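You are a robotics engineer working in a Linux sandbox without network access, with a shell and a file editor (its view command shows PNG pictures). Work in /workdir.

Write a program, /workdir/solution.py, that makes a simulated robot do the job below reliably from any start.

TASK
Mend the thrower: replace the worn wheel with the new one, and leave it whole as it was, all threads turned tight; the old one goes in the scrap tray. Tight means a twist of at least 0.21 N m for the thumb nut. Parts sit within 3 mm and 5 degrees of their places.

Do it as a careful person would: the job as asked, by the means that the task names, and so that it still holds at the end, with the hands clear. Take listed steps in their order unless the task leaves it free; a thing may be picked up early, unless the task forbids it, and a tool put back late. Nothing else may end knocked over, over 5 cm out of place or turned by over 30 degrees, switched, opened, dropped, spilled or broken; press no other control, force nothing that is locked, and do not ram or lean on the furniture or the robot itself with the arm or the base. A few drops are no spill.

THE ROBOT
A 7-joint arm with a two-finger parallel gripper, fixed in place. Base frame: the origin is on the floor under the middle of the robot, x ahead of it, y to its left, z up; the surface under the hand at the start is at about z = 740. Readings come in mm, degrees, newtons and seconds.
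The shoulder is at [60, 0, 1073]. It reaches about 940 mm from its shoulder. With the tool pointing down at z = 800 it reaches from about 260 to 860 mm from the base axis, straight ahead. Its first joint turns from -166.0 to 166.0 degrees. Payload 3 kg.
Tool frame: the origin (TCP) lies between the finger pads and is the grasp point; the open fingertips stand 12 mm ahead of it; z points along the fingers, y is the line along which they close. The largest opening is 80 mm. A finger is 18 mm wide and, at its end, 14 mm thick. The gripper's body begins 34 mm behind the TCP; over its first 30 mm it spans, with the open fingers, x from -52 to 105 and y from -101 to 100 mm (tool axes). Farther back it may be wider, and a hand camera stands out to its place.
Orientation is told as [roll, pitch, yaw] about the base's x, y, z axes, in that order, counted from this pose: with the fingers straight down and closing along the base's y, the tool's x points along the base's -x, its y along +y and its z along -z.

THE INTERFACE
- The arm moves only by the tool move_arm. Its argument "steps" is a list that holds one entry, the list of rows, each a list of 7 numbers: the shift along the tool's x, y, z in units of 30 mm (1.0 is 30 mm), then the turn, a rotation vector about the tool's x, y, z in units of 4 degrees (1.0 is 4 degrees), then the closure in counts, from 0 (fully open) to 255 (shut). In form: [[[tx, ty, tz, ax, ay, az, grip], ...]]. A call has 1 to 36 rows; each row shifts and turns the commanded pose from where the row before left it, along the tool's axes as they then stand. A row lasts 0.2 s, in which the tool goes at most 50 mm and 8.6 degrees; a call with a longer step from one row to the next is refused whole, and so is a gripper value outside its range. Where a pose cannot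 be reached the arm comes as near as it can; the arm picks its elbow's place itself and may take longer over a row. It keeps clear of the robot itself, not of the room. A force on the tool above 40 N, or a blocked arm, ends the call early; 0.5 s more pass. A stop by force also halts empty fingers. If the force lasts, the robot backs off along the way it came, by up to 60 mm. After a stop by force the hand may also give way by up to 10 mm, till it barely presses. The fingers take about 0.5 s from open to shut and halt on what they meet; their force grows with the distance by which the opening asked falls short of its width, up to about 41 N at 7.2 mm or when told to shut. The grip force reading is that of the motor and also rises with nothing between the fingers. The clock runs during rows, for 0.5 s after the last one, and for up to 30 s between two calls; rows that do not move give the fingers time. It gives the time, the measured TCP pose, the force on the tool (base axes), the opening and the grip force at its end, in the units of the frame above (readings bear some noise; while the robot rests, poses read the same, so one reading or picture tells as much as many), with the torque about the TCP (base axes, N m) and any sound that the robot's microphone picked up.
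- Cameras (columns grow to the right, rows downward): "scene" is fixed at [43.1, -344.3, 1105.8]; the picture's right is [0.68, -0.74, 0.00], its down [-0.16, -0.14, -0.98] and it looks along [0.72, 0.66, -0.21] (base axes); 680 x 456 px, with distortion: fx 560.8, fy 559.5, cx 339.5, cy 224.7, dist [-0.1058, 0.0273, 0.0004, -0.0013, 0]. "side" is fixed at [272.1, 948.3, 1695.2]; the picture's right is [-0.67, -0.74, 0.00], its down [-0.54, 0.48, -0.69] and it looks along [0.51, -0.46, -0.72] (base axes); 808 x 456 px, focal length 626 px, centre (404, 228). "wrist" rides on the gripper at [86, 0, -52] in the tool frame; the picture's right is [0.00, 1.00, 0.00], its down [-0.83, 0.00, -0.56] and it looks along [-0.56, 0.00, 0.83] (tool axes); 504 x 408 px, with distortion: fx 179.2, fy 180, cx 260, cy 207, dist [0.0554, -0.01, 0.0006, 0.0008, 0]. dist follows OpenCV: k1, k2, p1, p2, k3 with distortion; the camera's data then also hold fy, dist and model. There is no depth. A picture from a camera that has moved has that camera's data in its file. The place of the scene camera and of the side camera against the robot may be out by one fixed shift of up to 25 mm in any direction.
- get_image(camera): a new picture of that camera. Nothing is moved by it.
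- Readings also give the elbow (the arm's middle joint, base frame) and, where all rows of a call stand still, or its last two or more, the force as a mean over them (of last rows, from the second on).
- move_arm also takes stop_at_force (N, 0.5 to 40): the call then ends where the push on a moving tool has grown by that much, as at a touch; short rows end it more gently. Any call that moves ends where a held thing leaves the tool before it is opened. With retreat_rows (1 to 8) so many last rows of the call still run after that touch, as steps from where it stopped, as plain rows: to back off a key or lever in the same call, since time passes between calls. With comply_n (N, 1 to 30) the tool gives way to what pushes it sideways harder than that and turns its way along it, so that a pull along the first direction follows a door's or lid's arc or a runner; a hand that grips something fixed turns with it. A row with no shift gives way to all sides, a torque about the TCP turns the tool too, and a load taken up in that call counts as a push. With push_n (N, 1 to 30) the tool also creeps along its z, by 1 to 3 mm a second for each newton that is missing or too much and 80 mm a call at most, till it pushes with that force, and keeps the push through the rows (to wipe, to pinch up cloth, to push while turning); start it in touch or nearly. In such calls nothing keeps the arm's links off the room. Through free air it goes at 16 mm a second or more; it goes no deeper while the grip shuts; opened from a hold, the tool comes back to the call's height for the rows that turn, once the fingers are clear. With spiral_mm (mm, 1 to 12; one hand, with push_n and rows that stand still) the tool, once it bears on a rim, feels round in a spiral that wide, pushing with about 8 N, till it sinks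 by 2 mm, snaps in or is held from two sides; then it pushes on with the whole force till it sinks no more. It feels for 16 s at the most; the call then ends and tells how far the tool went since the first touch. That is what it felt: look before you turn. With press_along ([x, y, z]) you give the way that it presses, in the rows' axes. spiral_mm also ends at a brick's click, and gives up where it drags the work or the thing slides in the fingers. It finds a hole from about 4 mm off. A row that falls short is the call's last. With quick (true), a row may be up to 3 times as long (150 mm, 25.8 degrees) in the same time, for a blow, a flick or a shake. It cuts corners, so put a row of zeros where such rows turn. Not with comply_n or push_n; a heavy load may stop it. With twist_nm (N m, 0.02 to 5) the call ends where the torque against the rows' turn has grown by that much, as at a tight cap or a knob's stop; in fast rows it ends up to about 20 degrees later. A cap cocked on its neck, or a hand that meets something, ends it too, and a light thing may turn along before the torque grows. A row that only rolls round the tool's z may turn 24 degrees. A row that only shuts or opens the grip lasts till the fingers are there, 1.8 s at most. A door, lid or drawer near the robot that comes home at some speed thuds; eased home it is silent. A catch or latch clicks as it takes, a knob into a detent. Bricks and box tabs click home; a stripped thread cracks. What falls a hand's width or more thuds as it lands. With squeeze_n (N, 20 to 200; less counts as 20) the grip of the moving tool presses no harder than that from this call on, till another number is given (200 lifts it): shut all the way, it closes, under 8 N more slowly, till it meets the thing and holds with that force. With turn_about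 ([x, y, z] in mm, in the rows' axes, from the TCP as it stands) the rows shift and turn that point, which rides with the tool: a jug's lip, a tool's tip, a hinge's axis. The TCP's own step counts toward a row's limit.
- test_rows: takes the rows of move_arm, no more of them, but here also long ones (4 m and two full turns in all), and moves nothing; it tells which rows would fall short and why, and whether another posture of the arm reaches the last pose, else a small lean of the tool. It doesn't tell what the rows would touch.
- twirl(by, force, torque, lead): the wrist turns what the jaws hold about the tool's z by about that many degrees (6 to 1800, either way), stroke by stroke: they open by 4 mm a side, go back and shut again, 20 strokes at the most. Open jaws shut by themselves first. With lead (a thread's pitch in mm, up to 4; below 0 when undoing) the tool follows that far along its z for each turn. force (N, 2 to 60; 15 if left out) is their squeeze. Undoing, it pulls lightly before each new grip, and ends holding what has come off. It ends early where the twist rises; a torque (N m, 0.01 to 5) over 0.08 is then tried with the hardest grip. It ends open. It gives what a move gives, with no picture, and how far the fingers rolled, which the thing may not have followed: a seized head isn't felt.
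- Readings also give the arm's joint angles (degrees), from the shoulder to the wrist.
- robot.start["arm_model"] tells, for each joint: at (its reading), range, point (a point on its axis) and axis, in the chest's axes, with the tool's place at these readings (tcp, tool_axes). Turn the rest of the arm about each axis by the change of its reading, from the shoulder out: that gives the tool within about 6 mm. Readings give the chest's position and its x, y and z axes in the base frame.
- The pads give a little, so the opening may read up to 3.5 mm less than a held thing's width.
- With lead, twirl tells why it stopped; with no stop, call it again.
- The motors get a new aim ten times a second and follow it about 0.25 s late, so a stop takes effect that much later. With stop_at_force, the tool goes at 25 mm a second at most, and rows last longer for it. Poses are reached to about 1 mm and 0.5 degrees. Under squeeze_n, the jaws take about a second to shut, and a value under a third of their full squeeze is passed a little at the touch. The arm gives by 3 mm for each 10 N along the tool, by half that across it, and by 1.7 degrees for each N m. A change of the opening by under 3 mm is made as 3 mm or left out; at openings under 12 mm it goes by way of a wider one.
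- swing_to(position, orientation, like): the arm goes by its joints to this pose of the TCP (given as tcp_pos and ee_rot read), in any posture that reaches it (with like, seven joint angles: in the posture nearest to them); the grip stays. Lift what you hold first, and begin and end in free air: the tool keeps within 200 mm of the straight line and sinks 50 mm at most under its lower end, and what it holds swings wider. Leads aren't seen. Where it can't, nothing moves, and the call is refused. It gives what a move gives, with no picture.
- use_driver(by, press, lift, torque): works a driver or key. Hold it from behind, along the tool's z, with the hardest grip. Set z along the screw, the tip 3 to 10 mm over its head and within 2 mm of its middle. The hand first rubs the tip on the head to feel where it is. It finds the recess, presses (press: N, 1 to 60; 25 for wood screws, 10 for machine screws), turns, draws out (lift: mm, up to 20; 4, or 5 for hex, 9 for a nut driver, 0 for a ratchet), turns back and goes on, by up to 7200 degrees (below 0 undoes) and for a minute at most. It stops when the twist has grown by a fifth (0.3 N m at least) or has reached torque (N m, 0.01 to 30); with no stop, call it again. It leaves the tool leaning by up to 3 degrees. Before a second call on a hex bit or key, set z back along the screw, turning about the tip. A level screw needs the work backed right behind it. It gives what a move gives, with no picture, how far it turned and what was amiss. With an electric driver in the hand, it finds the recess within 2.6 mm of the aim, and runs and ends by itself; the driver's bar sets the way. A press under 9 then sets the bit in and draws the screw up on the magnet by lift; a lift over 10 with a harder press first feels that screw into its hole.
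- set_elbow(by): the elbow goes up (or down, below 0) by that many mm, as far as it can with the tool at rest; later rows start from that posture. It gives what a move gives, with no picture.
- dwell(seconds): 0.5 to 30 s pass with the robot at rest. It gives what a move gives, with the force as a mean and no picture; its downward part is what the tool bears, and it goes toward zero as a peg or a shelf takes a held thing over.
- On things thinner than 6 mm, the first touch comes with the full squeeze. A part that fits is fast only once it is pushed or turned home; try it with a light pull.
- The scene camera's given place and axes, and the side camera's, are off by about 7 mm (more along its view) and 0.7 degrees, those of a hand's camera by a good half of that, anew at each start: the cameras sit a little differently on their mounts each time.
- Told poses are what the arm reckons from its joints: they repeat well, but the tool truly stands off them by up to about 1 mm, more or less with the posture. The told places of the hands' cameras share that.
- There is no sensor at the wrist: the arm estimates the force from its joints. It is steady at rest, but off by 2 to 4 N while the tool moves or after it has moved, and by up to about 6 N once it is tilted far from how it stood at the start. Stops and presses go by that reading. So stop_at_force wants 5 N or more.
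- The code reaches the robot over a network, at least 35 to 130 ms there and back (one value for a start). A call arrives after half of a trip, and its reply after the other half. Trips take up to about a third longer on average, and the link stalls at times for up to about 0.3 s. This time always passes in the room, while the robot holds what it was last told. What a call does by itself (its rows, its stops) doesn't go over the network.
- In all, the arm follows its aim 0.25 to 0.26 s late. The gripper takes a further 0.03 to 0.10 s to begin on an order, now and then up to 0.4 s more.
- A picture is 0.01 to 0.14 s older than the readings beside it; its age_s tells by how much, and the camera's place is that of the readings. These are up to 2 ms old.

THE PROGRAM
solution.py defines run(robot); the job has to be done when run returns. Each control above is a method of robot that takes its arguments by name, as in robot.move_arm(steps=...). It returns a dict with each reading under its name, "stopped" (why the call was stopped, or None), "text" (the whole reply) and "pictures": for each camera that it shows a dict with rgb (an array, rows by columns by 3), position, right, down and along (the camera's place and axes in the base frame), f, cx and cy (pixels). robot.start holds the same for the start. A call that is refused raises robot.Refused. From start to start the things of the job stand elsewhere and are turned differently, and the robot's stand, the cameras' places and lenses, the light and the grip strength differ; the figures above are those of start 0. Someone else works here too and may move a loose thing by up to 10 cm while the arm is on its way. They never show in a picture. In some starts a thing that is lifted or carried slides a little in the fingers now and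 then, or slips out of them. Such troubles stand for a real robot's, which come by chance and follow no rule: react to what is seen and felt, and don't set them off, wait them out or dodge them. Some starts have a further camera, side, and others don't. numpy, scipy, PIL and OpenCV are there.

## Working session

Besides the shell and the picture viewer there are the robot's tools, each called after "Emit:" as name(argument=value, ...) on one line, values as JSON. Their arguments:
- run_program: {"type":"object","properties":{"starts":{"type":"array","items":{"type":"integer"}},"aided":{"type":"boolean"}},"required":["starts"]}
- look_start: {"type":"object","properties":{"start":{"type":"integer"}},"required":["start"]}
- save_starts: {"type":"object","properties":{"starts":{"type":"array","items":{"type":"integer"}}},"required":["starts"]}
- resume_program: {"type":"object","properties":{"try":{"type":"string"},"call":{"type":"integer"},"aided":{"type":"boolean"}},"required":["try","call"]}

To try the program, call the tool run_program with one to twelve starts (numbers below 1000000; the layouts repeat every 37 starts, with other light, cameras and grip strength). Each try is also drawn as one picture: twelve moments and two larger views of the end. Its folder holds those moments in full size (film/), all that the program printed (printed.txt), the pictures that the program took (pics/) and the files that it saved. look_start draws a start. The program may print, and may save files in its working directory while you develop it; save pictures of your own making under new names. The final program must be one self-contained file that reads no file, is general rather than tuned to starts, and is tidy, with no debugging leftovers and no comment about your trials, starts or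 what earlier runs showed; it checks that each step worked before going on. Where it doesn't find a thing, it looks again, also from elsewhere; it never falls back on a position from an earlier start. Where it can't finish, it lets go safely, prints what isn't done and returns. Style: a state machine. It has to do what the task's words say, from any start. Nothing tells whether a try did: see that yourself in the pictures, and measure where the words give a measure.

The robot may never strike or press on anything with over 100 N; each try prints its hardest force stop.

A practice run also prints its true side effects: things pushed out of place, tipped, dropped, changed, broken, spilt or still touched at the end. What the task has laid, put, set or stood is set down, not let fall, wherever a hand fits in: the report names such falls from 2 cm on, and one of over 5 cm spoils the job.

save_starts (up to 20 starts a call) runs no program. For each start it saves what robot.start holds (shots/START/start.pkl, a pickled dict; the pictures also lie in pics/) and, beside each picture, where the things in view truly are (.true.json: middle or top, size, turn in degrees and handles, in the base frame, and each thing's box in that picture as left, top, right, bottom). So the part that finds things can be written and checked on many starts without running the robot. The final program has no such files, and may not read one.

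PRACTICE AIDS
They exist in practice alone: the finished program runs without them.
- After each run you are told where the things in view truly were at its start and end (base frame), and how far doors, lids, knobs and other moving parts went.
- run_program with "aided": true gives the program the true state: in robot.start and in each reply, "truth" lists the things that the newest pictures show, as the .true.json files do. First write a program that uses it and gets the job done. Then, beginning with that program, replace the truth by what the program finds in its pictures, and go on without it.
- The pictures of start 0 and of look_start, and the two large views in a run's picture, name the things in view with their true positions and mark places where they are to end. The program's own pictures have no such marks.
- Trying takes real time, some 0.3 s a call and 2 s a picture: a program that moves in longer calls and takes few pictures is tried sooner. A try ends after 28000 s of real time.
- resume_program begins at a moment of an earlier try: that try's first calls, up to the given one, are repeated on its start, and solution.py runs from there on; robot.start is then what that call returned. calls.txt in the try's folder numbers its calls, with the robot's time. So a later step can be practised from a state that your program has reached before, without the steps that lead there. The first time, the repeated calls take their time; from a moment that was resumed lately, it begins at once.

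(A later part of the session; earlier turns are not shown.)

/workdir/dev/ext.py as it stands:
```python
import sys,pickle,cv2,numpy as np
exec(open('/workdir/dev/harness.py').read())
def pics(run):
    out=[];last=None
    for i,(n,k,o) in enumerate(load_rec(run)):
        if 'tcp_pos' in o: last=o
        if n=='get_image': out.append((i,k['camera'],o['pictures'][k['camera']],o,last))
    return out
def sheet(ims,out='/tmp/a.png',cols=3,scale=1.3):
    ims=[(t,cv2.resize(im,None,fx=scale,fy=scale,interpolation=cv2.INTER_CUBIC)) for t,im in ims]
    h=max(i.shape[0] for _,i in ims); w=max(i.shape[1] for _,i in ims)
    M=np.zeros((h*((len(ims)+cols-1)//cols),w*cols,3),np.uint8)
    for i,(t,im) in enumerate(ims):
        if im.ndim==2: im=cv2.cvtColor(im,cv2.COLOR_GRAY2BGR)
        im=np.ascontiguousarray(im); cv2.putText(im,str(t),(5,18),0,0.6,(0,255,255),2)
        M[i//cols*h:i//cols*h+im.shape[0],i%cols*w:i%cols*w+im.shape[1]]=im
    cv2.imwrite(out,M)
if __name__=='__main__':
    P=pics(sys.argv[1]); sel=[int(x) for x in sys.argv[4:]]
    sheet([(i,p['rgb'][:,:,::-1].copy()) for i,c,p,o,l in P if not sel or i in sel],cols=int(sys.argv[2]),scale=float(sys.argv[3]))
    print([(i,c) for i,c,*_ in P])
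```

```bash
cd /workdir; cat dev/p2_parts.py dev/p4_table.py
```

```text
# ---------------------------------------------------------------------------- the thrower
# Its own frame has the origin in the middle of the hood's top, x towards the back, y to the left.
HOOD_HALF = np.array([82.0, 102.1])
HOOD_TOP = 115.0             # above the table, when it is on the thrower
HOOD_HEIGHT = 72.0
HANDLE = np.array([-14.0, 0.0, 14.0])                   # where it is held
HANDLE_WIDTH = 15.0
BALL_HOLE = (40.0, 0.0, 35.0, 35.0)                     # middle and half axes
PAW = [(-62.85, 0.0, 8.2, 9.15), (-45.5, 5.55, 5.8, 4.2), (-45.5, -5.55, 5.8, 4.2),
       (-53.75, 13.5, 4.9, 3.9), (-53.75, -13.5, 4.9, 3.9)]
STUDS = [(56.0, -72.0), (56.0, 72.0)]
SHAFTS = [(-25.0, -57.0), (-25.0, 57.0)]
TRAY_HALF, TRAY_FLOOR, TRAY_RIM = np.array([67.0, 57.0]), 4.0, 30.0
PITCH, THREAD_LENGTH = 1.0, 6.0
TIGHT = 0.21                 # N m


def spaced(low, high):
    return np.linspace(low, high, int((high - low) / 4) + 2)


def block(middle, half, low, high):
    """A solid is a cloud of points on its surface; this one is a box."""
    lines = spaced(-half[0], half[0]), spaced(-half[1], half[1]), spaced(low, high)
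    grid = np.stack(np.meshgrid(*lines, indexing="ij"), -1)
    skin = np.ones(grid.shape[:3], bool)
    skin[1:-1, 1:-1, :-1] = False
    return grid[skin] + (*middle, 0)


def drum(middle, radius, low, high):
    rings = [(radius, z) for z in spaced(low, high)] + [(r, z) for r in spaced(0, radius) for z in (low, high)]
    return np.vstack([ring(r, z, int(1.6 * r) + 6) for r, z in rings]) + (*middle, 0)


BASE_SOLIDS = [block((0, 0), HOOD_HALF, -HOOD_TOP, -HOOD_HEIGHT),
               *[block((0, y), (12, 14), -HOOD_TOP, 6 - HOOD_TOP) for y in (-116, 116)],             # feet
               *[block((0, y), (76, 2.5), -HOOD_HEIGHT, 5 - HOOD_HEIGHT) for y in (-18.5, 18.5)],    # rails
               *[drum(xy, 7, -HOOD_HEIGHT, 8) for xy in STUDS],
               *[drum(xy, *size) for xy in SHAFTS for size in ((4, -60, -13), (11, -HOOD_HEIGHT, -60))]]
HOOD_SOLIDS = [block((0, 0), HOOD_HALF, -HOOD_HEIGHT, 0), block(HANDLE[:2], (9, 36), 0, 24),
               drum(BALL_HOLE[:2], BALL_HOLE[2], 0, 4)]
TRAY_SOLIDS = [block((0, 0), TRAY_HALF, 0, TRAY_FLOOR),
               *[block(side * TRAY_HALF, np.where(side, 3, TRAY_HALF), 0, TRAY_RIM)
                 for side in np.array([(1, 0), (-1, 0), (0, 1), (0, -1)])]]

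# Colours as log ratios (red/green, green/blue), counted from those of the table's wood.
# Grey and dark are the hue of white at less brightness.
WOOD, WHITE, BLUE, RED, ORANGE, BRASS, GREEN, LIME, GREY, DARK = range(10)
HUES = np.array([(0.0, 0.0), (-0.34, -0.26), (-0.85, -0.55), (0.58, -0.24),
                 (0.27, 0.48), (-0.1, 0.64), (-0.72, -0.05), (-0.55, 0.5)], np.float32)
BORE, PLAIN, HUB = 0.5, 2.0, 4.5         # brightness of a hole, of an upright side, and of a white middle
HUB_RADIUS = 18.0


@dataclass(frozen=True)
class Part:
    """A kind of round part. Heights count from its foot."""
    name: str
    colours: tuple
    drums: tuple             # radius, bottom and top of each cylinder of its shape, the widest last
    width: float             # the opening that it reads when held
    grip: float              # height at which it is held when upright
    seat: float              # height of its foot in the thrower's frame
    pin: float               # how far its pin or stud stands above that seat
    stances: tuple = (0, 90)  # tilts in which it can lie; without 180, both its ends are alike
    marks: tuple = ()        # height, radius and brightness of each disc that shows on an end

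    @property
    def radius(self):
        return self.drums[-1][0]

    @property
    def height(self):
        return self.drums[-1][2]

    @cached_property
    def rims(self):
        return np.array([np.vstack([ring(radius, z) for z in heights]) for radius, *heights in self.drums])

    @cached_property
    def solid(self):
        return np.vstack([drum((0, 0), *size) for size in self.drums])

    def resting(self, place, axes):
        """Its pose on a level, with its middle over a place on that level."""
        foot = place - self.height / 2 * axes[:, 2]
        return Pose(at_height(foot, place[2] - (self.rims @ axes[2]).min()), axes)

    def ground(self, pose):
        """The place under its middle, level with its lowest point."""
        return at_height(pose.at(self.height / 2 * UP), pose.at(self.rims)[..., 2].min())


NUT = Part("thumb nut", (DARK,), ((9.0, 0.0, 12.0), (14.5, 12.0, 24.0)), width=28.5, grip=18.0, seat=0.0, pin=10.0,
           stances=(0, 65, 90, 180), marks=((0.0, 3.2, BORE),))
CAP = Part("shaft cap", (DARK,), ((9.3, 0.0, 14.0),), width=18.1, grip=14.5, seat=-23.0, pin=10.0,
           stances=(0, 90, 180), marks=((0.0, 3.5, BORE),))
SPACER = Part("spacer", (BRASS, ORANGE), ((12.0, 0.0, 9.0),), width=23.0, grip=13.0, seat=-32.0, pin=19.0)
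NEW_WHEEL = Part("new wheel", (ORANGE, BRASS), ((28.0, 0.0, 28.0),), width=55.6, grip=22.0, seat=-60.0, pin=47.0,
                 marks=((0.0, HUB_RADIUS + 1.5, HUB), (28.0, HUB_RADIUS + 1.5, HUB)))
WORN_WHEEL = replace(NEW_WHEEL, name="worn wheel", colours=(GREY, DARK))


class Where(Enum):
    SEATED = "on its seat in the thrower"
    TIGHT = "turned tight"
    HELD = "in the hand"
    PARKED = "upright on the table, with room round it"
    SCRAPPED = "in the scrap tray"
    ASTRAY = "found somewhere else"
    LOST = "not where it should be"


@dataclass(eq=False)
class Thing:
    """One part, with its seat and its last known pose; while it is held, that is in the tool's frame."""
    part: Part
    home: np.ndarray
    pose: Pose
    where: Where = Where.SEATED
    width: float = 0.0       # across it, the way it is held
    undone: float = 0.0      # how far a nut has been turned up its thread

    @classmethod
    def seated(cls, part, thrower, xy):
        home = thrower.at((*xy, part.seat))
        return cls(part, home, Pose(home, np.eye(3)))

    @property
    def ground(self):
        return self.part.ground(self.pose)


# ---------------------------------------------------------------------------- the table
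LOW, BALLS, TALL = 32.0, 80.0, 300.0     # heights taken for small things, the tray of balls, and other large ones


def outside_hood(pose, points):
    """How far points lie outside the hood's outline, as seen from above."""
    return np.linalg.norm(np.maximum(np.abs(pose.local(points)[..., :2]) - HOOD_HALF, 0), axis=-1)


class Table:
    """What is known to stand on the table, and a map of where the table has been seen bare."""
    STEP = 5.0

    def __init__(self, thrower, views):
        self.thrower = self.hood = thrower
        self.tray = self.hood_spot = None
        self.things = []
        self.z = thrower.place[2] - HOOD_TOP
        self.cells = level_grid(at_height(thrower.place, self.z), 650, self.STEP)
        self.bare, self.red, self.green = np.zeros((3, *self.cells.shape[:2]), bool)
        for view in views:
            self.note(view)
        self.top = filled_hull(np.argwhere(ndimage.binary_opening(self.bare, iterations=4))[:, ::-1], self.bare.shape)
        unknown = self.top & ~self.bare & (outside_hood(thrower, self.cells) > 50)
        self.tall = ndimage.binary_opening(unknown, np.ones((16, 16)))

    def note(self, view):
        near = np.linalg.norm(self.cells - view.camera.place, axis=2) < 2.4 * (view.camera.place[2] - self.z)
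        self.bare |= near & (view.sample(ndimage.binary_erosion(view.mask(WOOD), iterations=2), self.cells) > 0.5)
        for seen, mask in ((self.red, view.mask(RED)), (self.green, view.mask(GREEN, LIME))):
            seen |= view.sample(ndimage.binary_opening(mask, iterations=3), self.cells) > 0.9

    def within(self, point, radius):
        return np.linalg.norm((self.cells - point)[..., :2], axis=2) < radius

    def cell(self, points):
        steps = np.round((points - self.cells[0, 0])[..., :2] / self.STEP)
        return tuple(np.clip(steps, 0, len(self.cells) - 1).astype(int).T)

    def confirm(self, view, region):
        """Whether a region is still bare in a new picture. What stands there is entered."""
        taken = ndimage.binary_opening(view.sample(view.mask(WOOD) | view.covered, self.cells) < 0.5)
        if not (taken & region).any():
            return True
        self.bare &= ~(taken & ndimage.binary_dilation(region, iterations=12))
        return False

    # ------------------------------------------------------------------------ what stands where
    def others(self, but=None):
        return [thing for thing in self.things if thing is not but and thing.where not in (Where.HELD, Where.LOST)]

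    def solids(self, but=None):
        placed = [(self.thrower, BASE_SOLIDS), (self.hood, HOOD_SOLIDS), (self.tray, TRAY_SOLIDS)]
        placed += [(thing.pose, [thing.part.solid]) for thing in self.others(but)]
        return [pose.at(solid) for pose, solids in placed if pose for solid in solids]

    def screens(self, thing, place):
        """The solids that may hide a part on a place, or be taken for it."""
        pieces = [solid[solid[:, 2] > place[2] + 3] for solid in self.solids(thing)]
        return [piece for piece in pieces if len(piece)] + [other.pose.at(other.part.solid) for other in self.others(thing)]

    def heights(self, but=None):
        """How high the known solids stand above the table in each cell."""
        points, heights = np.vstack(self.solids(but)), np.zeros(self.bare.shape)
        np.maximum.at(heights, self.cell(points), points[:, 2] - self.z)
        return ndimage.grey_closing(heights, 2)

    def obstacles(self, but=None):
        """Points on all that stands on the table, known or not, save a thing that is to be taken."""
        unknown = self.top & ~self.bare & ~ndimage.binary_dilation(self.heights(but) > 0, iterations=4)
        if but:
            unknown &= ~self.within(but.ground, but.part.radius + 20)
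        green, red = (ndimage.binary_dilation(seen, iterations=5) for seen in (self.green, self.red))
        heights = np.select([~self.tall, green, red], [LOW, BALLS, LOW], TALL)
        return np.vstack(self.solids(but) + [self.cells[unknown & (heights >= level)] + level * UP
                                             for level in (LOW, 55, BALLS, 130, 185, 240, TALL)])

    def room(self, but=None):
        """Each cell's distance from the nearest one that is not free."""
        bare = self.bare | self.within(but.ground, but.part.radius + 20) if but else self.bare
        free = bare & self.top & (self.heights(but) == 0)
        if self.hood_spot:
            free &= outside_hood(self.hood_spot, self.cells) > 5
        return ndimage.distance_transform_edt(free) * self.STEP

    def is_parked(self, thing):
        return (thing.pose.tilt < 1 and abs(thing.pose.place[2] - self.z) < 1
                and self.room(thing)[self.cell(thing.pose.place)] > thing.part.radius + 30)

    def in_tray(self, place):
        return (np.abs(self.tray.local(place)[:2]) < TRAY_HALF - 15).all()

    def likely_places(self, view, thing, near):
        """The places in a view at which a part may lie, the likeliest first."""
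        part = thing.part
        levels = ndimage.grey_opening(self.heights(thing), 5)
        ground = self.cells + levels[..., None] * UP
        coloured = np.nan_to_num(view.sample(view.mask(*part.colours), ground + part.height / 2 * UP))
        size = int(part.radius / self.STEP) * 2 + 1
        density = ndimage.uniform_filter(ndimage.gaussian_filter(coloured, 0.7), size)
        peaks = (density == ndimage.maximum_filter(density, size)) & (density > 0.15)
        known = self.bare | ~self.tall | (levels > 0)
        places = list(ground[peaks & known & self.top & self.within(view.camera.place, 330)])
        places = sorted(places, key=lambda place: apart(place, near))[:25]
        if thing.home is not None and apart(thing.home, near) < 50:
            places += [thing.home + lift * UP for lift in (0, part.pin)]
        fits = [fit_stance([Patch(view, part, place, self.screens(thing, place))], place, turns=2)[0] for place in places]
        fits.sort(key=lambda fit: apart(fit.pose.place, near) / 1500 - fit.score)
        return [part.ground(fit.pose) for fit in fits if fit.match > 0.45]

    # ------------------------------------------------------------------------ where things can go
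    def choose_hood_spot(self, reaches):
        """A pose for the hood on the table: well clear of all, and off the ways of the small parts."""
        self.hood_spot = None
        room = self.room()
        avoid = np.vstack([np.linspace(self.thrower.place, self.tray.place, 8), self.thrower.at(BASE_SOLIDS[0][::40]),
                           self.thrower.at((-170, 0, 0)), [thing.ground for thing in self.others()]])
        options = []
        for turn in (0, 90):
            axes = turn_z(self.thrower.yaw + turn)
            around = level_grid(np.zeros(3), 135, self.STEP)
            margin = ndimage.minimum_filter(room, footprint=outside_hood(Pose(np.zeros(3), axes), around) == 0)
            for cell in np.argwhere(margin[::3, ::3] >= 15) * 3:
                pose = Pose(self.cells[tuple(cell)] + HOOD_HEIGHT * UP, axes)
                score = (min(margin[tuple(cell)], 45) + 0.5 * min(outside_hood(pose, avoid).min(), 130)
                         - 0.06 * apart(pose.place, self.thrower.place) - turn / 9)
                options.append((score, pose))
        self.hood_spot = next((pose for _, pose in sorted(options, key=lambda option: -option[0]) if reaches(pose)), None)
        if self.hood_spot is None:
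            raise Trouble("there is no room on the table for the hood")

    def spots(self, part, ample):
        """Places on the table with room for a part, the best first. More room than ample is no gain."""
        cells, room = self.cells[::4, ::4].reshape(-1, 3), self.room()[::4, ::4].ravel() - part.radius
        edge = ndimage.distance_transform_edt(self.top)[::4, ::4].ravel() * self.STEP
        cost = (np.linalg.norm((cells - self.thrower.at((-150, 0, 0)))[:, :2], axis=1)
                - 4 * np.minimum(room, ample) - 2 * np.minimum(edge, 110))
        return [cells[index] for index in np.argsort(cost) if room[index] >= 36]
```

```bash
cd /workdir; cat dev/p3_vision.py
```

```text
# ---------------------------------------------------------------------------- seeing
GOOD_MATCH = 0.68             # of a part's outline with its pixels
SHADING_WEIGHT = 0.4
MOUNT_DOUBT = np.array([8.0, 8.0, 8.0, 2.0, 2.0, 2.0])


def hue_and_light(picture):
    logs = np.log(cv2.GaussianBlur(np.float32(picture["rgb"]), (0, 0), 0.7) + 10)
    return logs[..., :2] - logs[..., 1:], logs.mean(2)


def wood_hue(picture):
    """The hue that a camera gives to the table: a common one, with white common beside it."""
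    hue = hue_and_light(picture)[0].reshape(-1, 2)
    edges = np.arange(-0.5, 0.8, 0.01)
    counts = ndimage.gaussian_filter(np.histogram2d(*hue.T, bins=(edges, edges))[0], 3)
    pairs = counts * np.sqrt(ndimage.shift(counts, -100 * HUES[WHITE], order=0))
    return edges[list(np.unravel_index(pairs.argmax(), pairs.shape))] + 0.005


class View:
    """A picture with its camera. The mount is the camera's error, a shift and a turn; for the
    hand's camera the tool's pose and its opening tell what the hand covers."""

    def __init__(self, picture, wood, mount=(0.0,) * 6, tool=None, gap=WIDE_OPEN):
        self.rgb = picture["rgb"].astype(np.float32)
        self.lens = np.array([[picture["f"], 0, picture["cx"]],
                              [0, picture.get("fy", picture["f"]), picture["cy"]], [0, 0, 1]])
        self.distortion = np.array(picture.get("dist", np.zeros(5)), float)
        axes = np.array([picture["right"], picture["down"], picture["along"]]).T
        self.told = Pose(np.array(picture["position"], float), Rotation.from_matrix(axes).as_matrix())
        self.remount(mount)
        self.tool = tool
        hue, light = hue_and_light(picture)
        colours = np.linalg.norm((hue - wood)[:, :, None] - HUES, axis=3).argmin(2)
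        wooden = np.linalg.norm(hue - wood, axis=2) < 0.08
        self.light = light - np.median(light[wooden] if wooden.sum() > 2000 else light)
        shades = np.select([self.light < -0.12, self.light < 0.27], [DARK, GREY], WHITE)
        self.colours = np.where(colours == WHITE, shades, colours)
        self.covered = self._hand(gap) if tool else np.zeros(self.colours.shape, bool)

    def remount(self, mount):
        self.camera = Pose(self.told.at(mount[:3]), self.told.axes @ turn_by(mount[3:]))

    def _hand(self, gap):
        covered = np.zeros(self.colours.shape, bool)
        covered[int(self.project(self.tool.at((20, 0, -34)))[1]):] = True
        for side in (1, -1):
            corners = [(x, side * (gap / 2 + y), z) for x in (-12, 12)
                       for y, z in ((-2, 14), (18, 14), (-4, -36), (38, -36))]
            covered |= filled_hull(self.project(self.tool.at(corners)), covered.shape)
        return covered

    def project(self, points):
        seen = self.camera.local(points)
        x, y = np.moveaxis(seen[..., :2] / np.maximum(seen[..., 2:], 1e-3), -1, 0)
        k1, k2, p1, p2 = self.distortion[:4]
        r2 = np.minimum(x * x + y * y, 4.5)
        gain = 1 + k1 * r2 + k2 * r2 * r2
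        bent = np.stack([x * gain + 2 * p1 * x * y + p2 * (r2 + 2 * x * x),
                         y * gain + p1 * (r2 + 2 * y * y) + 2 * p2 * x * y], -1)
        return np.clip(bent * np.diag(self.lens)[:2] + self.lens[:2, 2], -3000, 3000)

    def on_level(self, pixel, z):
        """Where the ray through a pixel meets a level plane."""
        flat = cv2.undistortPoints(np.array([[pixel]], float), self.lens, self.distortion).ravel()
        ray = self.camera.axes @ np.r_[flat, 1.0]
        return self.camera.place + ray * (z - self.camera.place[2]) / min(ray[2], -0.05)

    def sample(self, layer, points):
        """A layer's values where points show; NaN outside the picture."""
        return sample(layer, self.project(points))

    def mask(self, *colours):
        return np.isin(self.colours, colours) & ~self.covered

    def outline(self, solid):
        """The pixels that a solid covers."""
        return filled_hull(self.project(solid), self.colours.shape)

    def share(self, colours, points):
        """The part of these points that shows one of these colours."""
        return float(np.nan_to_num(self.sample(self.mask(*colours), points)).mean())


def sample(layer, pixels):
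    return ndimage.map_coordinates(np.asarray(layer, np.float32), [pixels[..., 1], pixels[..., 0]], order=1, cval=np.nan)


def level_grid(centre, half, step):
    """Points on a level square, indexed by x, then y."""
    line = np.arange(-half, half + step / 2, step)
    x, y = np.meshgrid(line, line, indexing="ij")
    return centre + np.stack([x, y, 0 * x], -1)


def filled_hull(pixels, shape):
    """The mask of all pixels within the convex hull of some points of a picture."""
    corners = cv2.convexHull(np.float32(pixels))[:, 0].astype(float)
    low, high = np.clip([corners.min(0), corners.max(0) + 1], 0, shape[::-1]).astype(int)
    rows, columns = np.mgrid[low[1]:high[1], low[0]:high[0]]
    inside = np.ones(rows.shape, bool)
    for (x, y), (next_x, next_y) in zip(corners, np.roll(corners, -1, 0)):
        inside &= (next_x - x) * (rows - y) >= (next_y - y) * (columns - x)
    mask = np.zeros(shape, bool)
    mask[low[1]:high[1], low[0]:high[0]] = inside
    return mask


def blobs(mask, least):
    """The connected regions of a mask, each filled to its convex hull, largest first."""
    borders = cv2.findContours(mask.astype(np.uint8), cv2.RETR_LIST, cv2.CHAIN_APPROX_SIMPLE)[0]
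    outer = sorted((border for border in borders if cv2.contourArea(border, True) <= -least), key=cv2.contourArea)
    return [filled_hull(border[:, 0], mask.shape) for border in outer[::-1][:20]]


def middle_of(mask):
    return np.array([columns.mean(), rows.mean()])


def blue_spot(view, z):
    """Roughly where the largest blue thing is, or None."""
    found = blobs(ndimage.binary_opening(view.mask(BLUE), iterations=2), 500)
    return view.on_level(middle_of(found[0]), z) if found else None


def hood_pattern(local):
    """What points in the plane of the hood's top count for it when they are blue."""
    outside = (np.abs(local[..., :2]) - HOOD_HALF).max(-1)
    pattern = np.select([outside < 0, outside < 12], [1.0, -1.0])
    pattern[(np.abs(local[..., :2] - HANDLE[:2]) < (12, 38)).all(-1)] = 0.0
    for (x, y, rx, ry), weight in [(BALL_HOLE, -0.5)] + [(mark, -5.0) for mark in PAW]:
        pattern[np.hypot((local[..., 0] - x) / rx, (local[..., 1] - y) / ry) < 1] = weight
    return np.float32(pattern)


def match_hood(view, near):
    """The level pose, near a point and at its height, in which the hood's pattern fits best; or None."""
    step, half = 3.0, 141.0
    grid = level_grid(near, 2.2 * half, step)
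    blue = np.nan_to_num(view.sample(view.mask(BLUE), grid) * 2 - 1)
    best_score, best = 0.0, None
    for yaw in range(0, 360, 4):
        pattern = hood_pattern(level_grid(np.zeros(3), half, step) @ turn_z(yaw))
        scores = cv2.matchTemplate(blue, pattern, cv2.TM_CCORR) / np.abs(pattern).sum()
        if scores.max() > best_score:
            best_score, edge = scores.max(), len(pattern) // 2
            row, column = np.unravel_index(scores.argmax(), scores.shape)
            best = Pose(grid[row + edge, column + edge], turn_z(yaw))
    return best if best_score > 0.4 else None


def climb(score, count, step):
    """So many values near zero that give the best score."""
    simplex = np.vstack([np.zeros(count), step * np.eye(count)])
    return minimize(lambda values: -score(values), simplex[0], method="Nelder-Mead",
                    options={"initial_simplex": simplex, "xatol": step / 30, "fatol": 0.002}).x


def tip_hood(view, guesses):
    """The pose in which the hood's pattern fits best, however tilted, starting from some guesses."""
    points = level_grid(np.zeros(3), 120, 3.0).reshape(-1, 3)
    pattern = hood_pattern(points)
    points, pattern = points[pattern != 0], pattern[pattern != 0]
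    blue = np.float32(np.where(view.covered, np.nan, ndimage.gaussian_filter(view.mask(BLUE) * 2.0 - 1, 1.5)))

    def moved(pose, values):
        return Pose(pose.at(values[:3]), pose.axes @ turn_by(0.7 * values[3:]))

    def score(pose):
        votes = view.sample(blue, pose.at(points)) * pattern
        return np.nansum(votes) / (np.abs(pattern)[~np.isnan(votes)].sum() + 100)

    poses = [moved(guess, climb(lambda values: score(moved(guess, values)), 6, 10)) for guess in guesses]
    return max(poses, key=score)


def hood_edges():
    """Points on the edges of the hood's blue top, the ways out of the blue, and which are walls."""
    points, outward, walls = [], [], []
    along = np.linspace(-1, 1, 34)[1:-1, None]
    for side in np.array([(1, 0, 0), (-1, 0, 0), (0, 1, 0), (0, -1, 0)], float):
        points.append((side + along * np.cross(UP, side)) * np.r_[HOOD_HALF, 0])
        outward.append(np.tile(side, (len(along), 1)))
        walls += [True] * len(along)
    for x, y, rx, ry in [BALL_HOLE] + PAW:
        circle = ring(1.0, count=int(rx) + 6)
        points.append(circle * (rx, ry, 0) + (x, y, 0))
        outward.append(-circle)
        walls += [rx > 20] * len(circle)
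    return np.vstack(points), np.vstack(outward), np.array(walls)


def find_hood_edges(view, pose, reach):
    """For each edge point, where the blue ends within some pixels of it, and the way across."""
    points, outward, walls = hood_edges()
    points, outward = pose.at(points), outward @ pose.axes.T
    pixels = view.project(points)
    tangent = view.project(points + 0.5 * np.cross(pose.axes[:, 2], outward)) - pixels
    across = tangent[:, ::-1] * (-1, 1) / (np.linalg.norm(tangent, axis=1, keepdims=True) + 1e-9)
    across *= np.sign(((view.project(points + 0.5 * outward) - pixels) * across).sum(1, keepdims=True))
    steps = np.arange(-reach - 1, reach + 1.01, 0.25)
    blueness = np.where(view.covered, np.nan, view.rgb[..., 2] - view.rgb[..., 0])
    profile = sample(blueness, pixels[:, None] + steps[:, None] * across[:, None])
    fall = -4 * ndimage.gaussian_filter1d(np.nan_to_num(profile), 2.5, axis=1, order=1, mode="nearest")
    peak = fall[:, 4:-4].argmax(1) + 4
    before, top, after = (fall[np.arange(len(peak)), peak + k] for k in (-1, 0, 1))
    offset = steps[peak] + np.clip((before - after) / (8 * np.minimum(before - 2 * top + after, -1e-6)), -1, 1)
    hides_wall = ((view.camera.place - points) * outward).sum(1) < 0
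    good = ~np.isnan(profile).any(1) & (top > 12) & (top >= before) & (top >= after)
    good &= np.where(walls, hides_wall, reach < 5)
    return good, (pixels + offset[:, None] * across)[good], across[good]


def fit_hood(views, pose, doubt, mount=None):
    """The hood's exact pose from its edges, or None. Doubt is how far each of the pose's shifts
    and turns may be off. With a mount given, the camera's error is fitted too and left in it."""
    points = hood_edges()[0]
    values = np.zeros(6) if mount is None else np.r_[np.zeros(6), mount / MOUNT_DOUBT]

    def apply(values):
        if mount is not None:
            mount[:] = values[6:] * MOUNT_DOUBT
            for view in views:
                view.remount(mount)
        change = values[:6] * doubt
        return Pose(pose.place + change[:3], turn_by(change[3:]) @ pose.axes)

    def misses(values, edges):
        placed = apply(values).at(points)
        return np.concatenate([((view.project(placed[good]) - found) * across).sum(1)
                               for view, (good, found, across) in zip(views, edges)])

    def costs(values, edges, scale):
        miss = misses(values, edges) / scale
        return np.r_[scale * np.sign(miss) * np.sqrt(np.log1p(miss ** 2)), values]

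    for reach in (16, 8, 4, 2, 2):
        edges = [find_hood_edges(view, apply(values), reach) for view in views]
        values = least_squares(costs, values, args=(edges, max(0.4, reach / 6))).x
    return apply(values) if (np.abs(misses(values, edges)) < 0.8).sum() >= 60 * len(views) else None


def measure_hood(view, guesses):
    """The hood's exact pose in one view, however it lies; or None."""
    return fit_hood([view], tip_hood(view, guesses), (10,) * 6) if guesses else None


class Patch:
    """The piece of a view round a place where a part may lie, seen head-on. What the hand or
    any of some solids cover counts neither for the part nor against it."""
    HALF = 50

    def __init__(self, view, part, place, solids):
        sight = place + part.height / 2 * UP - view.camera.place
        right = unit(np.cross(view.camera.axes[:, 1], sight))
        self.eye = Pose(view.camera.place, np.column_stack([right, np.cross(unit(sight), right), unit(sight)]))
        step = (1.5 * part.radius + 22) / self.HALF
        self.part, self.zoom = part, np.linalg.norm(sight) / step
        points = self.eye.at(step * level_grid(self.zoom * UP, self.HALF, 1.0))
        hidden = np.zeros(points.shape[:2], np.uint8)
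        for solid in solids:
            cv2.fillConvexPoly(hidden, cv2.convexHull(self.pixels(solid)), 1, shift=4)
        self.shown = (view.sample(~view.covered, points) > 0.5) & ~ndimage.binary_dilation(hidden, iterations=2)
        self.light = np.nan_to_num(view.sample(view.light, points))
        coloured = view.sample(view.mask(*part.colours), points) > 0.5
        self.pure = ndimage.binary_erosion(coloured | (self.light < -0.6), iterations=2)
        if part.colours == (DARK,):          # the blur of the picture eats into dark things
            coloured = ndimage.binary_dilation(coloured)
        self.coloured = ndimage.gaussian_filter(np.float32(coloured), 0.7)
        self.border = cv2.getStructuringElement(cv2.MORPH_ELLIPSE, (2 * round(0.35 * part.radius / step) + 1,) * 2)

    def pixels(self, points):
        """Where points show, in sixteenths of a pixel."""
        seen = self.eye.local(points)
        return np.int32(16 * np.clip(seen[..., 1::-1] * self.zoom / np.maximum(seen[..., 2:], 5) + self.HALF, -999, 999))

    def render(self, pose):
        """How bright the part would be in a pose, lit from above; zero beside it."""
        part, image = self.part, np.zeros(self.shown.shape, np.float32)
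        eye, up = pose.local(self.eye.place), pose.axes[2]
        outward = ring(1.0) + np.roll(ring(1.0), -1, 0)
        drums = list(zip(self.pixels(pose.at(part.rims)), part.drums))
        for rims, (radius, low, high) in drums[::1 if eye[2] > part.drums[0][2] else -1]:
            lower, upper = np.split(rims, 2)
            sides = np.stack([lower, upper, np.roll(upper, -1, 0), np.roll(lower, -1, 0)], 1)
            facing = outward @ eye > 2 * radius
            faces = [*zip(sides[facing], outward[facing] @ up / 2)]
            faces += [(lower, -up[2])] * int(eye[2] < low) + [(upper, up[2])] * int(eye[2] > high)
            for corners, rise in faces:
                cv2.fillConvexPoly(image, corners, PLAIN + rise, shift=4)
        for z, radius, tone in part.marks:
            if (eye[2] - z) * (z - part.height / 2) > 0:
                cv2.fillConvexPoly(image, self.pixels(pose.at(ring(radius, z))), tone, shift=4)
        return image

    def compare(self, pose):
        """For a pose: the area on which picture and part agree, the area that either claims, and
        the sums from which the correlation of their brightness follows."""
        image = self.render(pose)
        inside = np.uint8(image > 0)
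        around = cv2.dilate(inside, self.border) > inside
        body = (inside > 0) & (image < HUB)
        shown = body & self.shown
        claimed = 0.85 * shown.sum() + 0.15 * body.sum() + self.coloured[around & self.shown].sum()
        core = (cv2.erode(inside, np.ones((3, 3))) > 0) & self.shown & (self.pure | ~body)
        pairs = np.array([cv2.GaussianBlur(image, (0, 0), 1.2)[core], self.light[core]])
        pairs -= pairs.sum(1, keepdims=True) / (core.sum() + 1e-6)
        return self.coloured[shown].sum(), claimed + 1, pairs[0] @ pairs[1], *(pairs ** 2).sum(1)


@dataclass
class Fit:
    pose: Pose
    match: float             # of the outlines, from 0 to 1
    shading: float           # correlation of the brightness within them

    @property
    def score(self):
        return self.match + SHADING_WEIGHT * self.shading


def fit_part(patches, place, axes, freedom):
    """The best fit of a part to some patches. It starts resting on a place; with a freedom of 2
    it may shift, with 3 turn too, with 6 also rise and tip."""
    def fit_at(values):
        x, y, turn, lift, *tip = np.r_[values, np.zeros(6 - freedom)]
        turned = turn_z(5 * turn) @ axes @ turn_by((3 * tip[0], 3 * tip[1], 0))
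        pose = patches[0].part.resting(place + (x, y, abs(lift)), turned)
        agreed, claimed, joint, drawn, seen = np.sum([patch.compare(pose) for patch in patches], 0)
        return Fit(pose, agreed / claimed, joint / np.sqrt((drawn + 0.05 * claimed) * (seen + 0.02 * claimed)))

    return fit_at(climb(lambda values: fit_at(values).score, freedom, 4))


def fit_stance(patches, place, turns=6):
    """The fits of a part in the stances in which it can lie on a level, the best first."""
    part = patches[0].part
    fits = [fit_part(patches, place, turn_z(turn) @ turn_by((0, tilt, 0)), 3 if tilt % 180 else 2)
            for tilt in part.stances for turn in np.linspace(0, 360, turns if tilt % 180 else 1, endpoint=False)]
    return sorted(fits, key=lambda fit: -fit.score)


def fit_anyhow(patches, place, axis):
    """The best fit of a part that may also lean on something or hang on a pin. Where the pictures
    leave it open which end is which, the axis that it is thought to have decides."""
    fits = sorted(fit_stance(patches, place), key=lambda fit: -fit.score - 0.025 * fit.pose.axes[:2, 2] @ axis[:2])
    free = max((fit_part(patches, patches[0].part.ground(fit.pose), fit.pose.axes, 6) for fit in fits[:4]),
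               key=lambda fit: fit.score)
    return free if free.score > fits[0].score + 0.07 else fits[0]


def find_tray(view, z):
    """The pose of the red tray (x along its length) on a level, or None."""
    for blob in blobs(ndimage.binary_closing(view.mask(RED), iterations=2), 300):
        grid = level_grid(view.on_level(middle_of(blob), z + TRAY_RIM), 130, 2)
        inside = (view.sample(blob, grid) > 0.5) & (view.sample(blob, grid - 0.8 * TRAY_RIM * UP) > 0.5)
        if inside.any():
            middle, size, angle = cv2.minAreaRect(np.float32(grid[inside][:, :2]))
            if np.abs(np.array(sorted(size, reverse=True)) - 2 * TRAY_HALF).max() < 15:
                return Pose(at_height(middle, z), turn_z(angle + 90 * (size[1] > size[0])))
    return None


def find_hub(view, top):
    """The middle of a wheel's white hub near a place on its top, and the yaw of a corner of its
    hexagonal bore; or None."""
    grid = level_grid(top, 30, 0.25)
    offsets = (grid - top)[..., :2]
    white = np.nan_to_num(view.sample(view.rgb[..., 2], grid))
    bright = np.percentile(white[np.linalg.norm(offsets, axis=2) < HUB_RADIUS - 4], 70)
    for blob in blobs(white > 0.65 * bright, 4000):
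        middle = offsets[blob].mean(0)
        if np.linalg.norm(middle) < 10 and abs(np.sqrt(blob.sum() / np.pi) / 4 - HUB_RADIUS) < 2:
            dark = np.clip(0.85 - white / bright, 0, 0.6) * (np.linalg.norm(offsets - middle, axis=2) < 6.5)
            spokes = (offsets - np.average(offsets, (0, 1), dark[..., None] * np.ones(2) + 1e-9)) @ (1, 1j)
            corner = np.angle((dark * (np.abs(spokes) > 2.5) * np.exp(6j * np.angle(spokes))).sum(), deg=True) / 6
            return top + np.r_[middle, 0], corner
    return None
```

```bash
cd /workdir/dev; ls ../runs | tail -15; cat lg.sh; cat rs.py; python rs.py 028 | cut -c1-260
```

```text
027_start157
027_start159
027_start160
027_start161
027_start162
028_start163
028_start164
028_start165
028_start166
028_start168
028_start169
028_start170
028_start171
028_start172
028_start180
#!/bin/bash
# lg.sh RUN from to [width]
awk -v a=$2 -v b=$3 '{ if ($1+0==$1) n=$1; if (n>=a && n<=b) print }' /workdir/runs/$1/log.txt | cut -c1-${4:-230}
# compact summary of runs: rs.py NNN
import sys,re,glob
for d in sorted(glob.glob(f'../runs/{sys.argv[1]}_*')):
    out=[]
    for l in open((glob.glob(d+'/brief.txt')+[d+'/printed.txt'])[0]).read().splitlines():
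        n=l.split()[0] if l.split() else ''
        if 'INJECTED' in l: out.append(f'| {n} DROP '+l.split()[2])
        elif 'STOP' in l and 'in row' in l: out.append('| REAL '+l.split()[1]+' '+l.split()[2].split('/')[0])
        elif 'tilted by' in l: out.append(l.split()[-2]+('p' if 'upright' in l else ''))
        elif 'Another' in l: out.append(f'{n}:'+('blocked' if 'way' in l else 'miss' if 'hold' in l else l[25:70]))
        elif ('did not work' in l or 'has to' in l) and 'left the tool' not in l: out.append(f'{n}:['+l.split(': ',1)[1][:60]+']')
        elif 'mended' in l: out.append(f'OK {n}')
        elif 'Not done' in l: out.append(f'FAIL {n}')
    print(d.split('/')[-1],' '.join(out))
028_start163 0p | 43 DROP nut 180 65 | 90 DROP nut 0p | 154 DROP cap 0 | 175 DROP cap 90 90 0p OK 429
028_start164 0p | 132 DROP worn 178 | REAL 203 fit_spacer 0p OK 358
028_start165 0p | 85 DROP nut 180 104:blocked 180 123:blocked 180 65 172:[the arm was at the end of its reach.] 174:[the arm was at the end of its reach.] 176:[the arm was at the end of its reach.] 178:[the arm was at the end of its reach.] 180:[the arm was at
028_start166 0p | 44 DROP nut 90 0p | 103 DROP nut 0p | 260 DROP nut 180 65 OK 411
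028_start168 0p | 118 DROP spacer 0 | REAL 143 _spacer OK 325
028_start169 0p | 149 DROP worn 2 | 235 DROP cap 90 0p | 282 DROP cap 90 | 303 DROP cap 180 90 | 354 DROP cap 0p | 451 DROP nut 180 463:[the hand cannot get at the thumb nut.] 180 497:[the hand cannot get at the thumb nut.] 180 65 561:[the arm was at the end o
028_start170 0p | 46 DROP nut 65 90 0p OK 359
028_start171 0p | 170 DROP spacer 198:[the spacer is nowhere to be seen.] 226:[the spacer is nowhere to be seen.] 254:[the spacer is nowhere to be seen.] FAIL 256
028_start172 0p | 43 DROP nut 180 65 213:[the new wheel has slid in the fingers.] 0p OK 414
028_start180 0p | REAL 224 fit_hood OK 365
```

```bash
cd /workdir/dev; cat harness.py tail.py; cat dbg.py; cat pick.py
```

```text
# ======================= dev harness =======================
import pickle as _pk, time as _time, os as _os, builtins as _bi, traceback as _tb
class Rec:
    def __init__(s,robot,replay=None,upto=0,out='.'):
        s._r=robot; s.Refused=robot.Refused; s.n=0; s.upto=upto
        s.old=load_rec(replay) if replay else None
        s.start=s.old[0][2] if replay else robot.start
        s.f=open(out+'/rec.pkl','wb'); _pk.dump(('start',{},s.start),s.f); s.log=open(out+'/log.txt','w'); s.last=s.start; s.seen={}
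    def __getattr__(s,name):
        def call(**k):
            s.n+=1
            if s.n<=s.upto:
                nm,kk,o=s.old[s.n]
                assert nm==name,(s.n,nm,name)
                if name=='move_arm' and (np.shape(kk['steps'])!=np.shape(k['steps']) or np.abs(np.array(kk['steps'])-k['steps']).max()>0.03): print('REPLAY DIFFERS',s.n)
            else: o=getattr(s._r,name)(**k)
            _pk.dump((name,k,o),s.f); s.f.flush(); s.last=o
            who='/'.join(f.name for f in _tb.extract_stack()[:-1] if f.name not in('run','follow','<module>','call') and 'solution' in f.filename)[-48:]
            if 'tcp_pos' in o:
                print(s.n,who,o['clock'],len(k.get('steps',[[]])[0]),'p',*o['tcp_pos'],'r',*o['ee_rot'],'F',*o['wrist_force'],'Mz',o['moment'][2],'op',o['opening'],o['grasp_force'],*[f'{a[:4]}={b}' for a,b in k.items() if a not in('steps','press_along')],(o['stopped'] or '').split(';')[0][:150].replace('the force on the tool changed by as much as was asked','TOUCH'),o.get('heard',''),file=s.log)
                if o['stopped'] and 'asked' not in o['stopped'] and 'sank' not in o['stopped'] and 'force on the tool changed' not in o['stopped']: _bi.print('  STOP',s.n,who,o['stopped'][:130],file=brief,flush=True)
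            else:
                ch=[]
                for t in o.get('truth',[]):
                    key=(t['name'],tuple(t.get('centre') or t.get('top')),t['yaw'],t.get('tilt'))
                    if key not in s.seen: s.seen[key]=1; ch.append('%s %s y%g t%s'%(key[0],list(key[1]),key[2],key[3]))
                print(s.n,who,'PIC','; '.join(ch),file=s.log)
            s.log.flush()
            return o
        return call
def load_rec(p):
    out=[]
    with open(p if p.endswith('pkl') else f'/workdir/runs/{p}/rec.pkl','rb') as f:
        while True:
            try: out.append(_pk.load(f))
            except EOFError: return out
def truth(o,name): return [t for t in o.get('truth',[]) if t['name']==name]
class Dropper:
    """dev only: lets held things go at random points of their way"""
    def __init__(s,robot,start):
        s._r=robot; s.Refused=robot.Refused; s.start=robot.start; s.job=None
        s.rng=np.random.default_rng(start+SEED); s.plan=list(DROPS.get(start,[])); s.cur=None; s.count={}
    def __getattr__(s,n): return getattr(s._r,n)
    def move_arm(s,steps,**k):
        j=s.job; held=j.table and next((t for t in j.table.things if t.where is Where.HELD),None)
        name='hood' if j.hood_held else held.part.name.split()[-1 if 'wheel' not in held.part.name else 0] if held else None
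        if name is None or j.arm.gap!=0: s.cur=None
        elif s.cur is None:
            s.count[name]=s.count.get(name,0)+1; s.cur=name
            s.left=next((p[2] for p in s.plan if p[0]==name and p[1]==s.count[name]),1e9)
            if s.rng.random()<CHANCE*(0.5 if name=='hood' else 1): s.left=s.rng.uniform(10,520)
        if s.cur and 'push_n' not in k:
            rows=steps[0]
            for i,row in enumerate(rows):
                s.left-=30*np.linalg.norm(row[:3])
                if s.left<0 and row[6]>254:
                    s.left=1e9; g=float(np.clip(255*(1-(j.arm.opening+7)/80),0,255))
                    part=rows[:i]+[r[:6]+[g] for r in rows[i:i+2]]+[[0]*6+[g]]*2
                    o=s._r.move_arm(steps=[part],**k); o=dict(s._r.move_arm(steps=[[[0]*6+[255]]]))
                    o['stopped']='stopped: the held thing left the tool; the commanded pose is now the measured one'
                    print('INJECTED',name,np.round(o['tcp_pos'])); return o
        return s._r.move_arm(steps=steps,**k)
def run(robot):
    global print
    import re as _re
    m=_re.search(r'start(\d+)',_os.getcwd()); robot=Dropper(robot,int(m.group(1)) if m else -1)
    r=Rec(robot,REPLAY,UPTO); global brief; brief=open('brief.txt','w')
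    def print(*a,**k):
        if 'file' in k: return _bi.print(*a,**k)
        _bi.print('>>',*a,file=r.log)
        if not str(a[0]).startswith('Next'): _bi.print(r.n,*a,file=brief,flush=True)
    j=robot.job=Job(r)
    try: j.run()
    finally: print('thrower',j.table and (j.table.thrower.place.round(2),round(j.table.thrower.yaw,2)),'mount',j.mount.round(2),'clock',j.arm.pos.round(),r.n)
if TORTURE:
    class Job(Job):
        def scrap_wheel(s):
            rng=s.robot._r.rng; T=s.table.thrower
            for i in range(TORTURE):
                thing=[s.cap,s.nuts[0],s.spacer,s.cap,s.nuts[1],s.new_wheel,s.cap,s.nuts[0],s.spacer][(i+int(T.place[0]+T.place[1])//25)%9]
                print(f'== cycle {i} {thing.part.name}')
                if thing.where is Where.HELD or thing.where is Where.LOST: continue
                try:
                    s.pick_up(thing); a=s.arm; p0=a.aim.copy(); goal=p0+rng.uniform(0,1.05)*(T.place-p0)+rng.normal(0,25,3)
                    a.travel(at_height(goal,s.cruise),attitude(a.bearing(goal)+rng.uniform(-40,120),rng.choice([0,rng.uniform(0,30)])),s.cruise)
                    v=turn_z(rng.uniform(0,360))@(rng.uniform(0,20),0,0); g=a.opening+8
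                    a.run([(a.aim+v*k,a.aim_axes,0 if k<2 else g) for k in (1,2,3,4)]); a.set_gap(0)
                except Trouble as e: print('before the drop:',e)
                n0=s.robot.n
                for k in range(3):
                    try:
                        s.recover(); s.put_aside(thing); break
                    except Trouble as e: print('trouble:',e)
                tr=[t for t in s.robot.get_image(camera='wrist').get('truth',[]) if t['name'].split()[-1]==thing.part.name.split()[-1] and apart(t['centre'],thing.pose.place)<15]
                print('== result',thing.where.name,s.robot.n-n0,'calls',[(t['centre'],t['tilt']) for t in tr])
                if thing.where is not Where.PARKED: s.table.things.remove(thing); thing.where=Where.LOST
            return State.DONE
# replays a run's own program offline; hooks may stop it or collect data
import sys,os,numpy as np,cv2,pickle
from ext import load_rec,sheet
np.set_printoptions(suppress=True,linewidth=200,precision=2)
class Stop(BaseException): pass
class Refused(Exception): pass
class Fake:
    Refused=Refused
    def __init__(s,run,upto):
        s.R=load_rec(run); s.start=s.R[0][2]; s.n=0; s.upto=upto; s.truth={}
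    def __getattr__(s,name):
        def call(**k):
            if s.n>=s.upto or s.n+1>=len(s.R): raise Stop()
            s.n+=1; nm,kk,o=s.R[s.n]; assert nm==name,(s.n,nm,name)
            if 'truth' in o and name=='get_image': s.seen=o['truth']
            return o
        return call
def source(run):
    for p in (f'/workdir/runs/{run}/solution.py',f'/workdir/dev/snap/{run[:3]}.py'):
        if os.path.exists(p): return open(p).read().split('# ======================= dev harness')[0]
def replay(run,upto=10**6,hook=None,src=None):
    G={'__name__':'builtins','print':lambda *a,**k:None}; exec(src or source(run),G)
    f=Fake(run,upto); j=G['Job'](f)
    if hook: hook(G,j,f)
    frames={}
    try: j.run()
    except Stop:
        tb=sys.exc_info()[2]
        while tb: frames[tb.tb_frame.f_code.co_name]=dict(tb.tb_frame.f_locals); tb=tb.tb_next
    return G,j,frames
import sys
from ext import *
# pick.py cols scale RUN:call,call ...
ims=[]
for a in sys.argv[3:]:
    run,cs=a.split(':'); P={i:p for i,c,p,o,l in pics(run)}
    for c in cs.split(','): ims.append((run[4:]+' '+c,P[int(c)]['rgb'][:,:,::-1].copy()))
sheet(ims,cols=int(sys.argv[1]),scale=float(sys.argv[2]))
```

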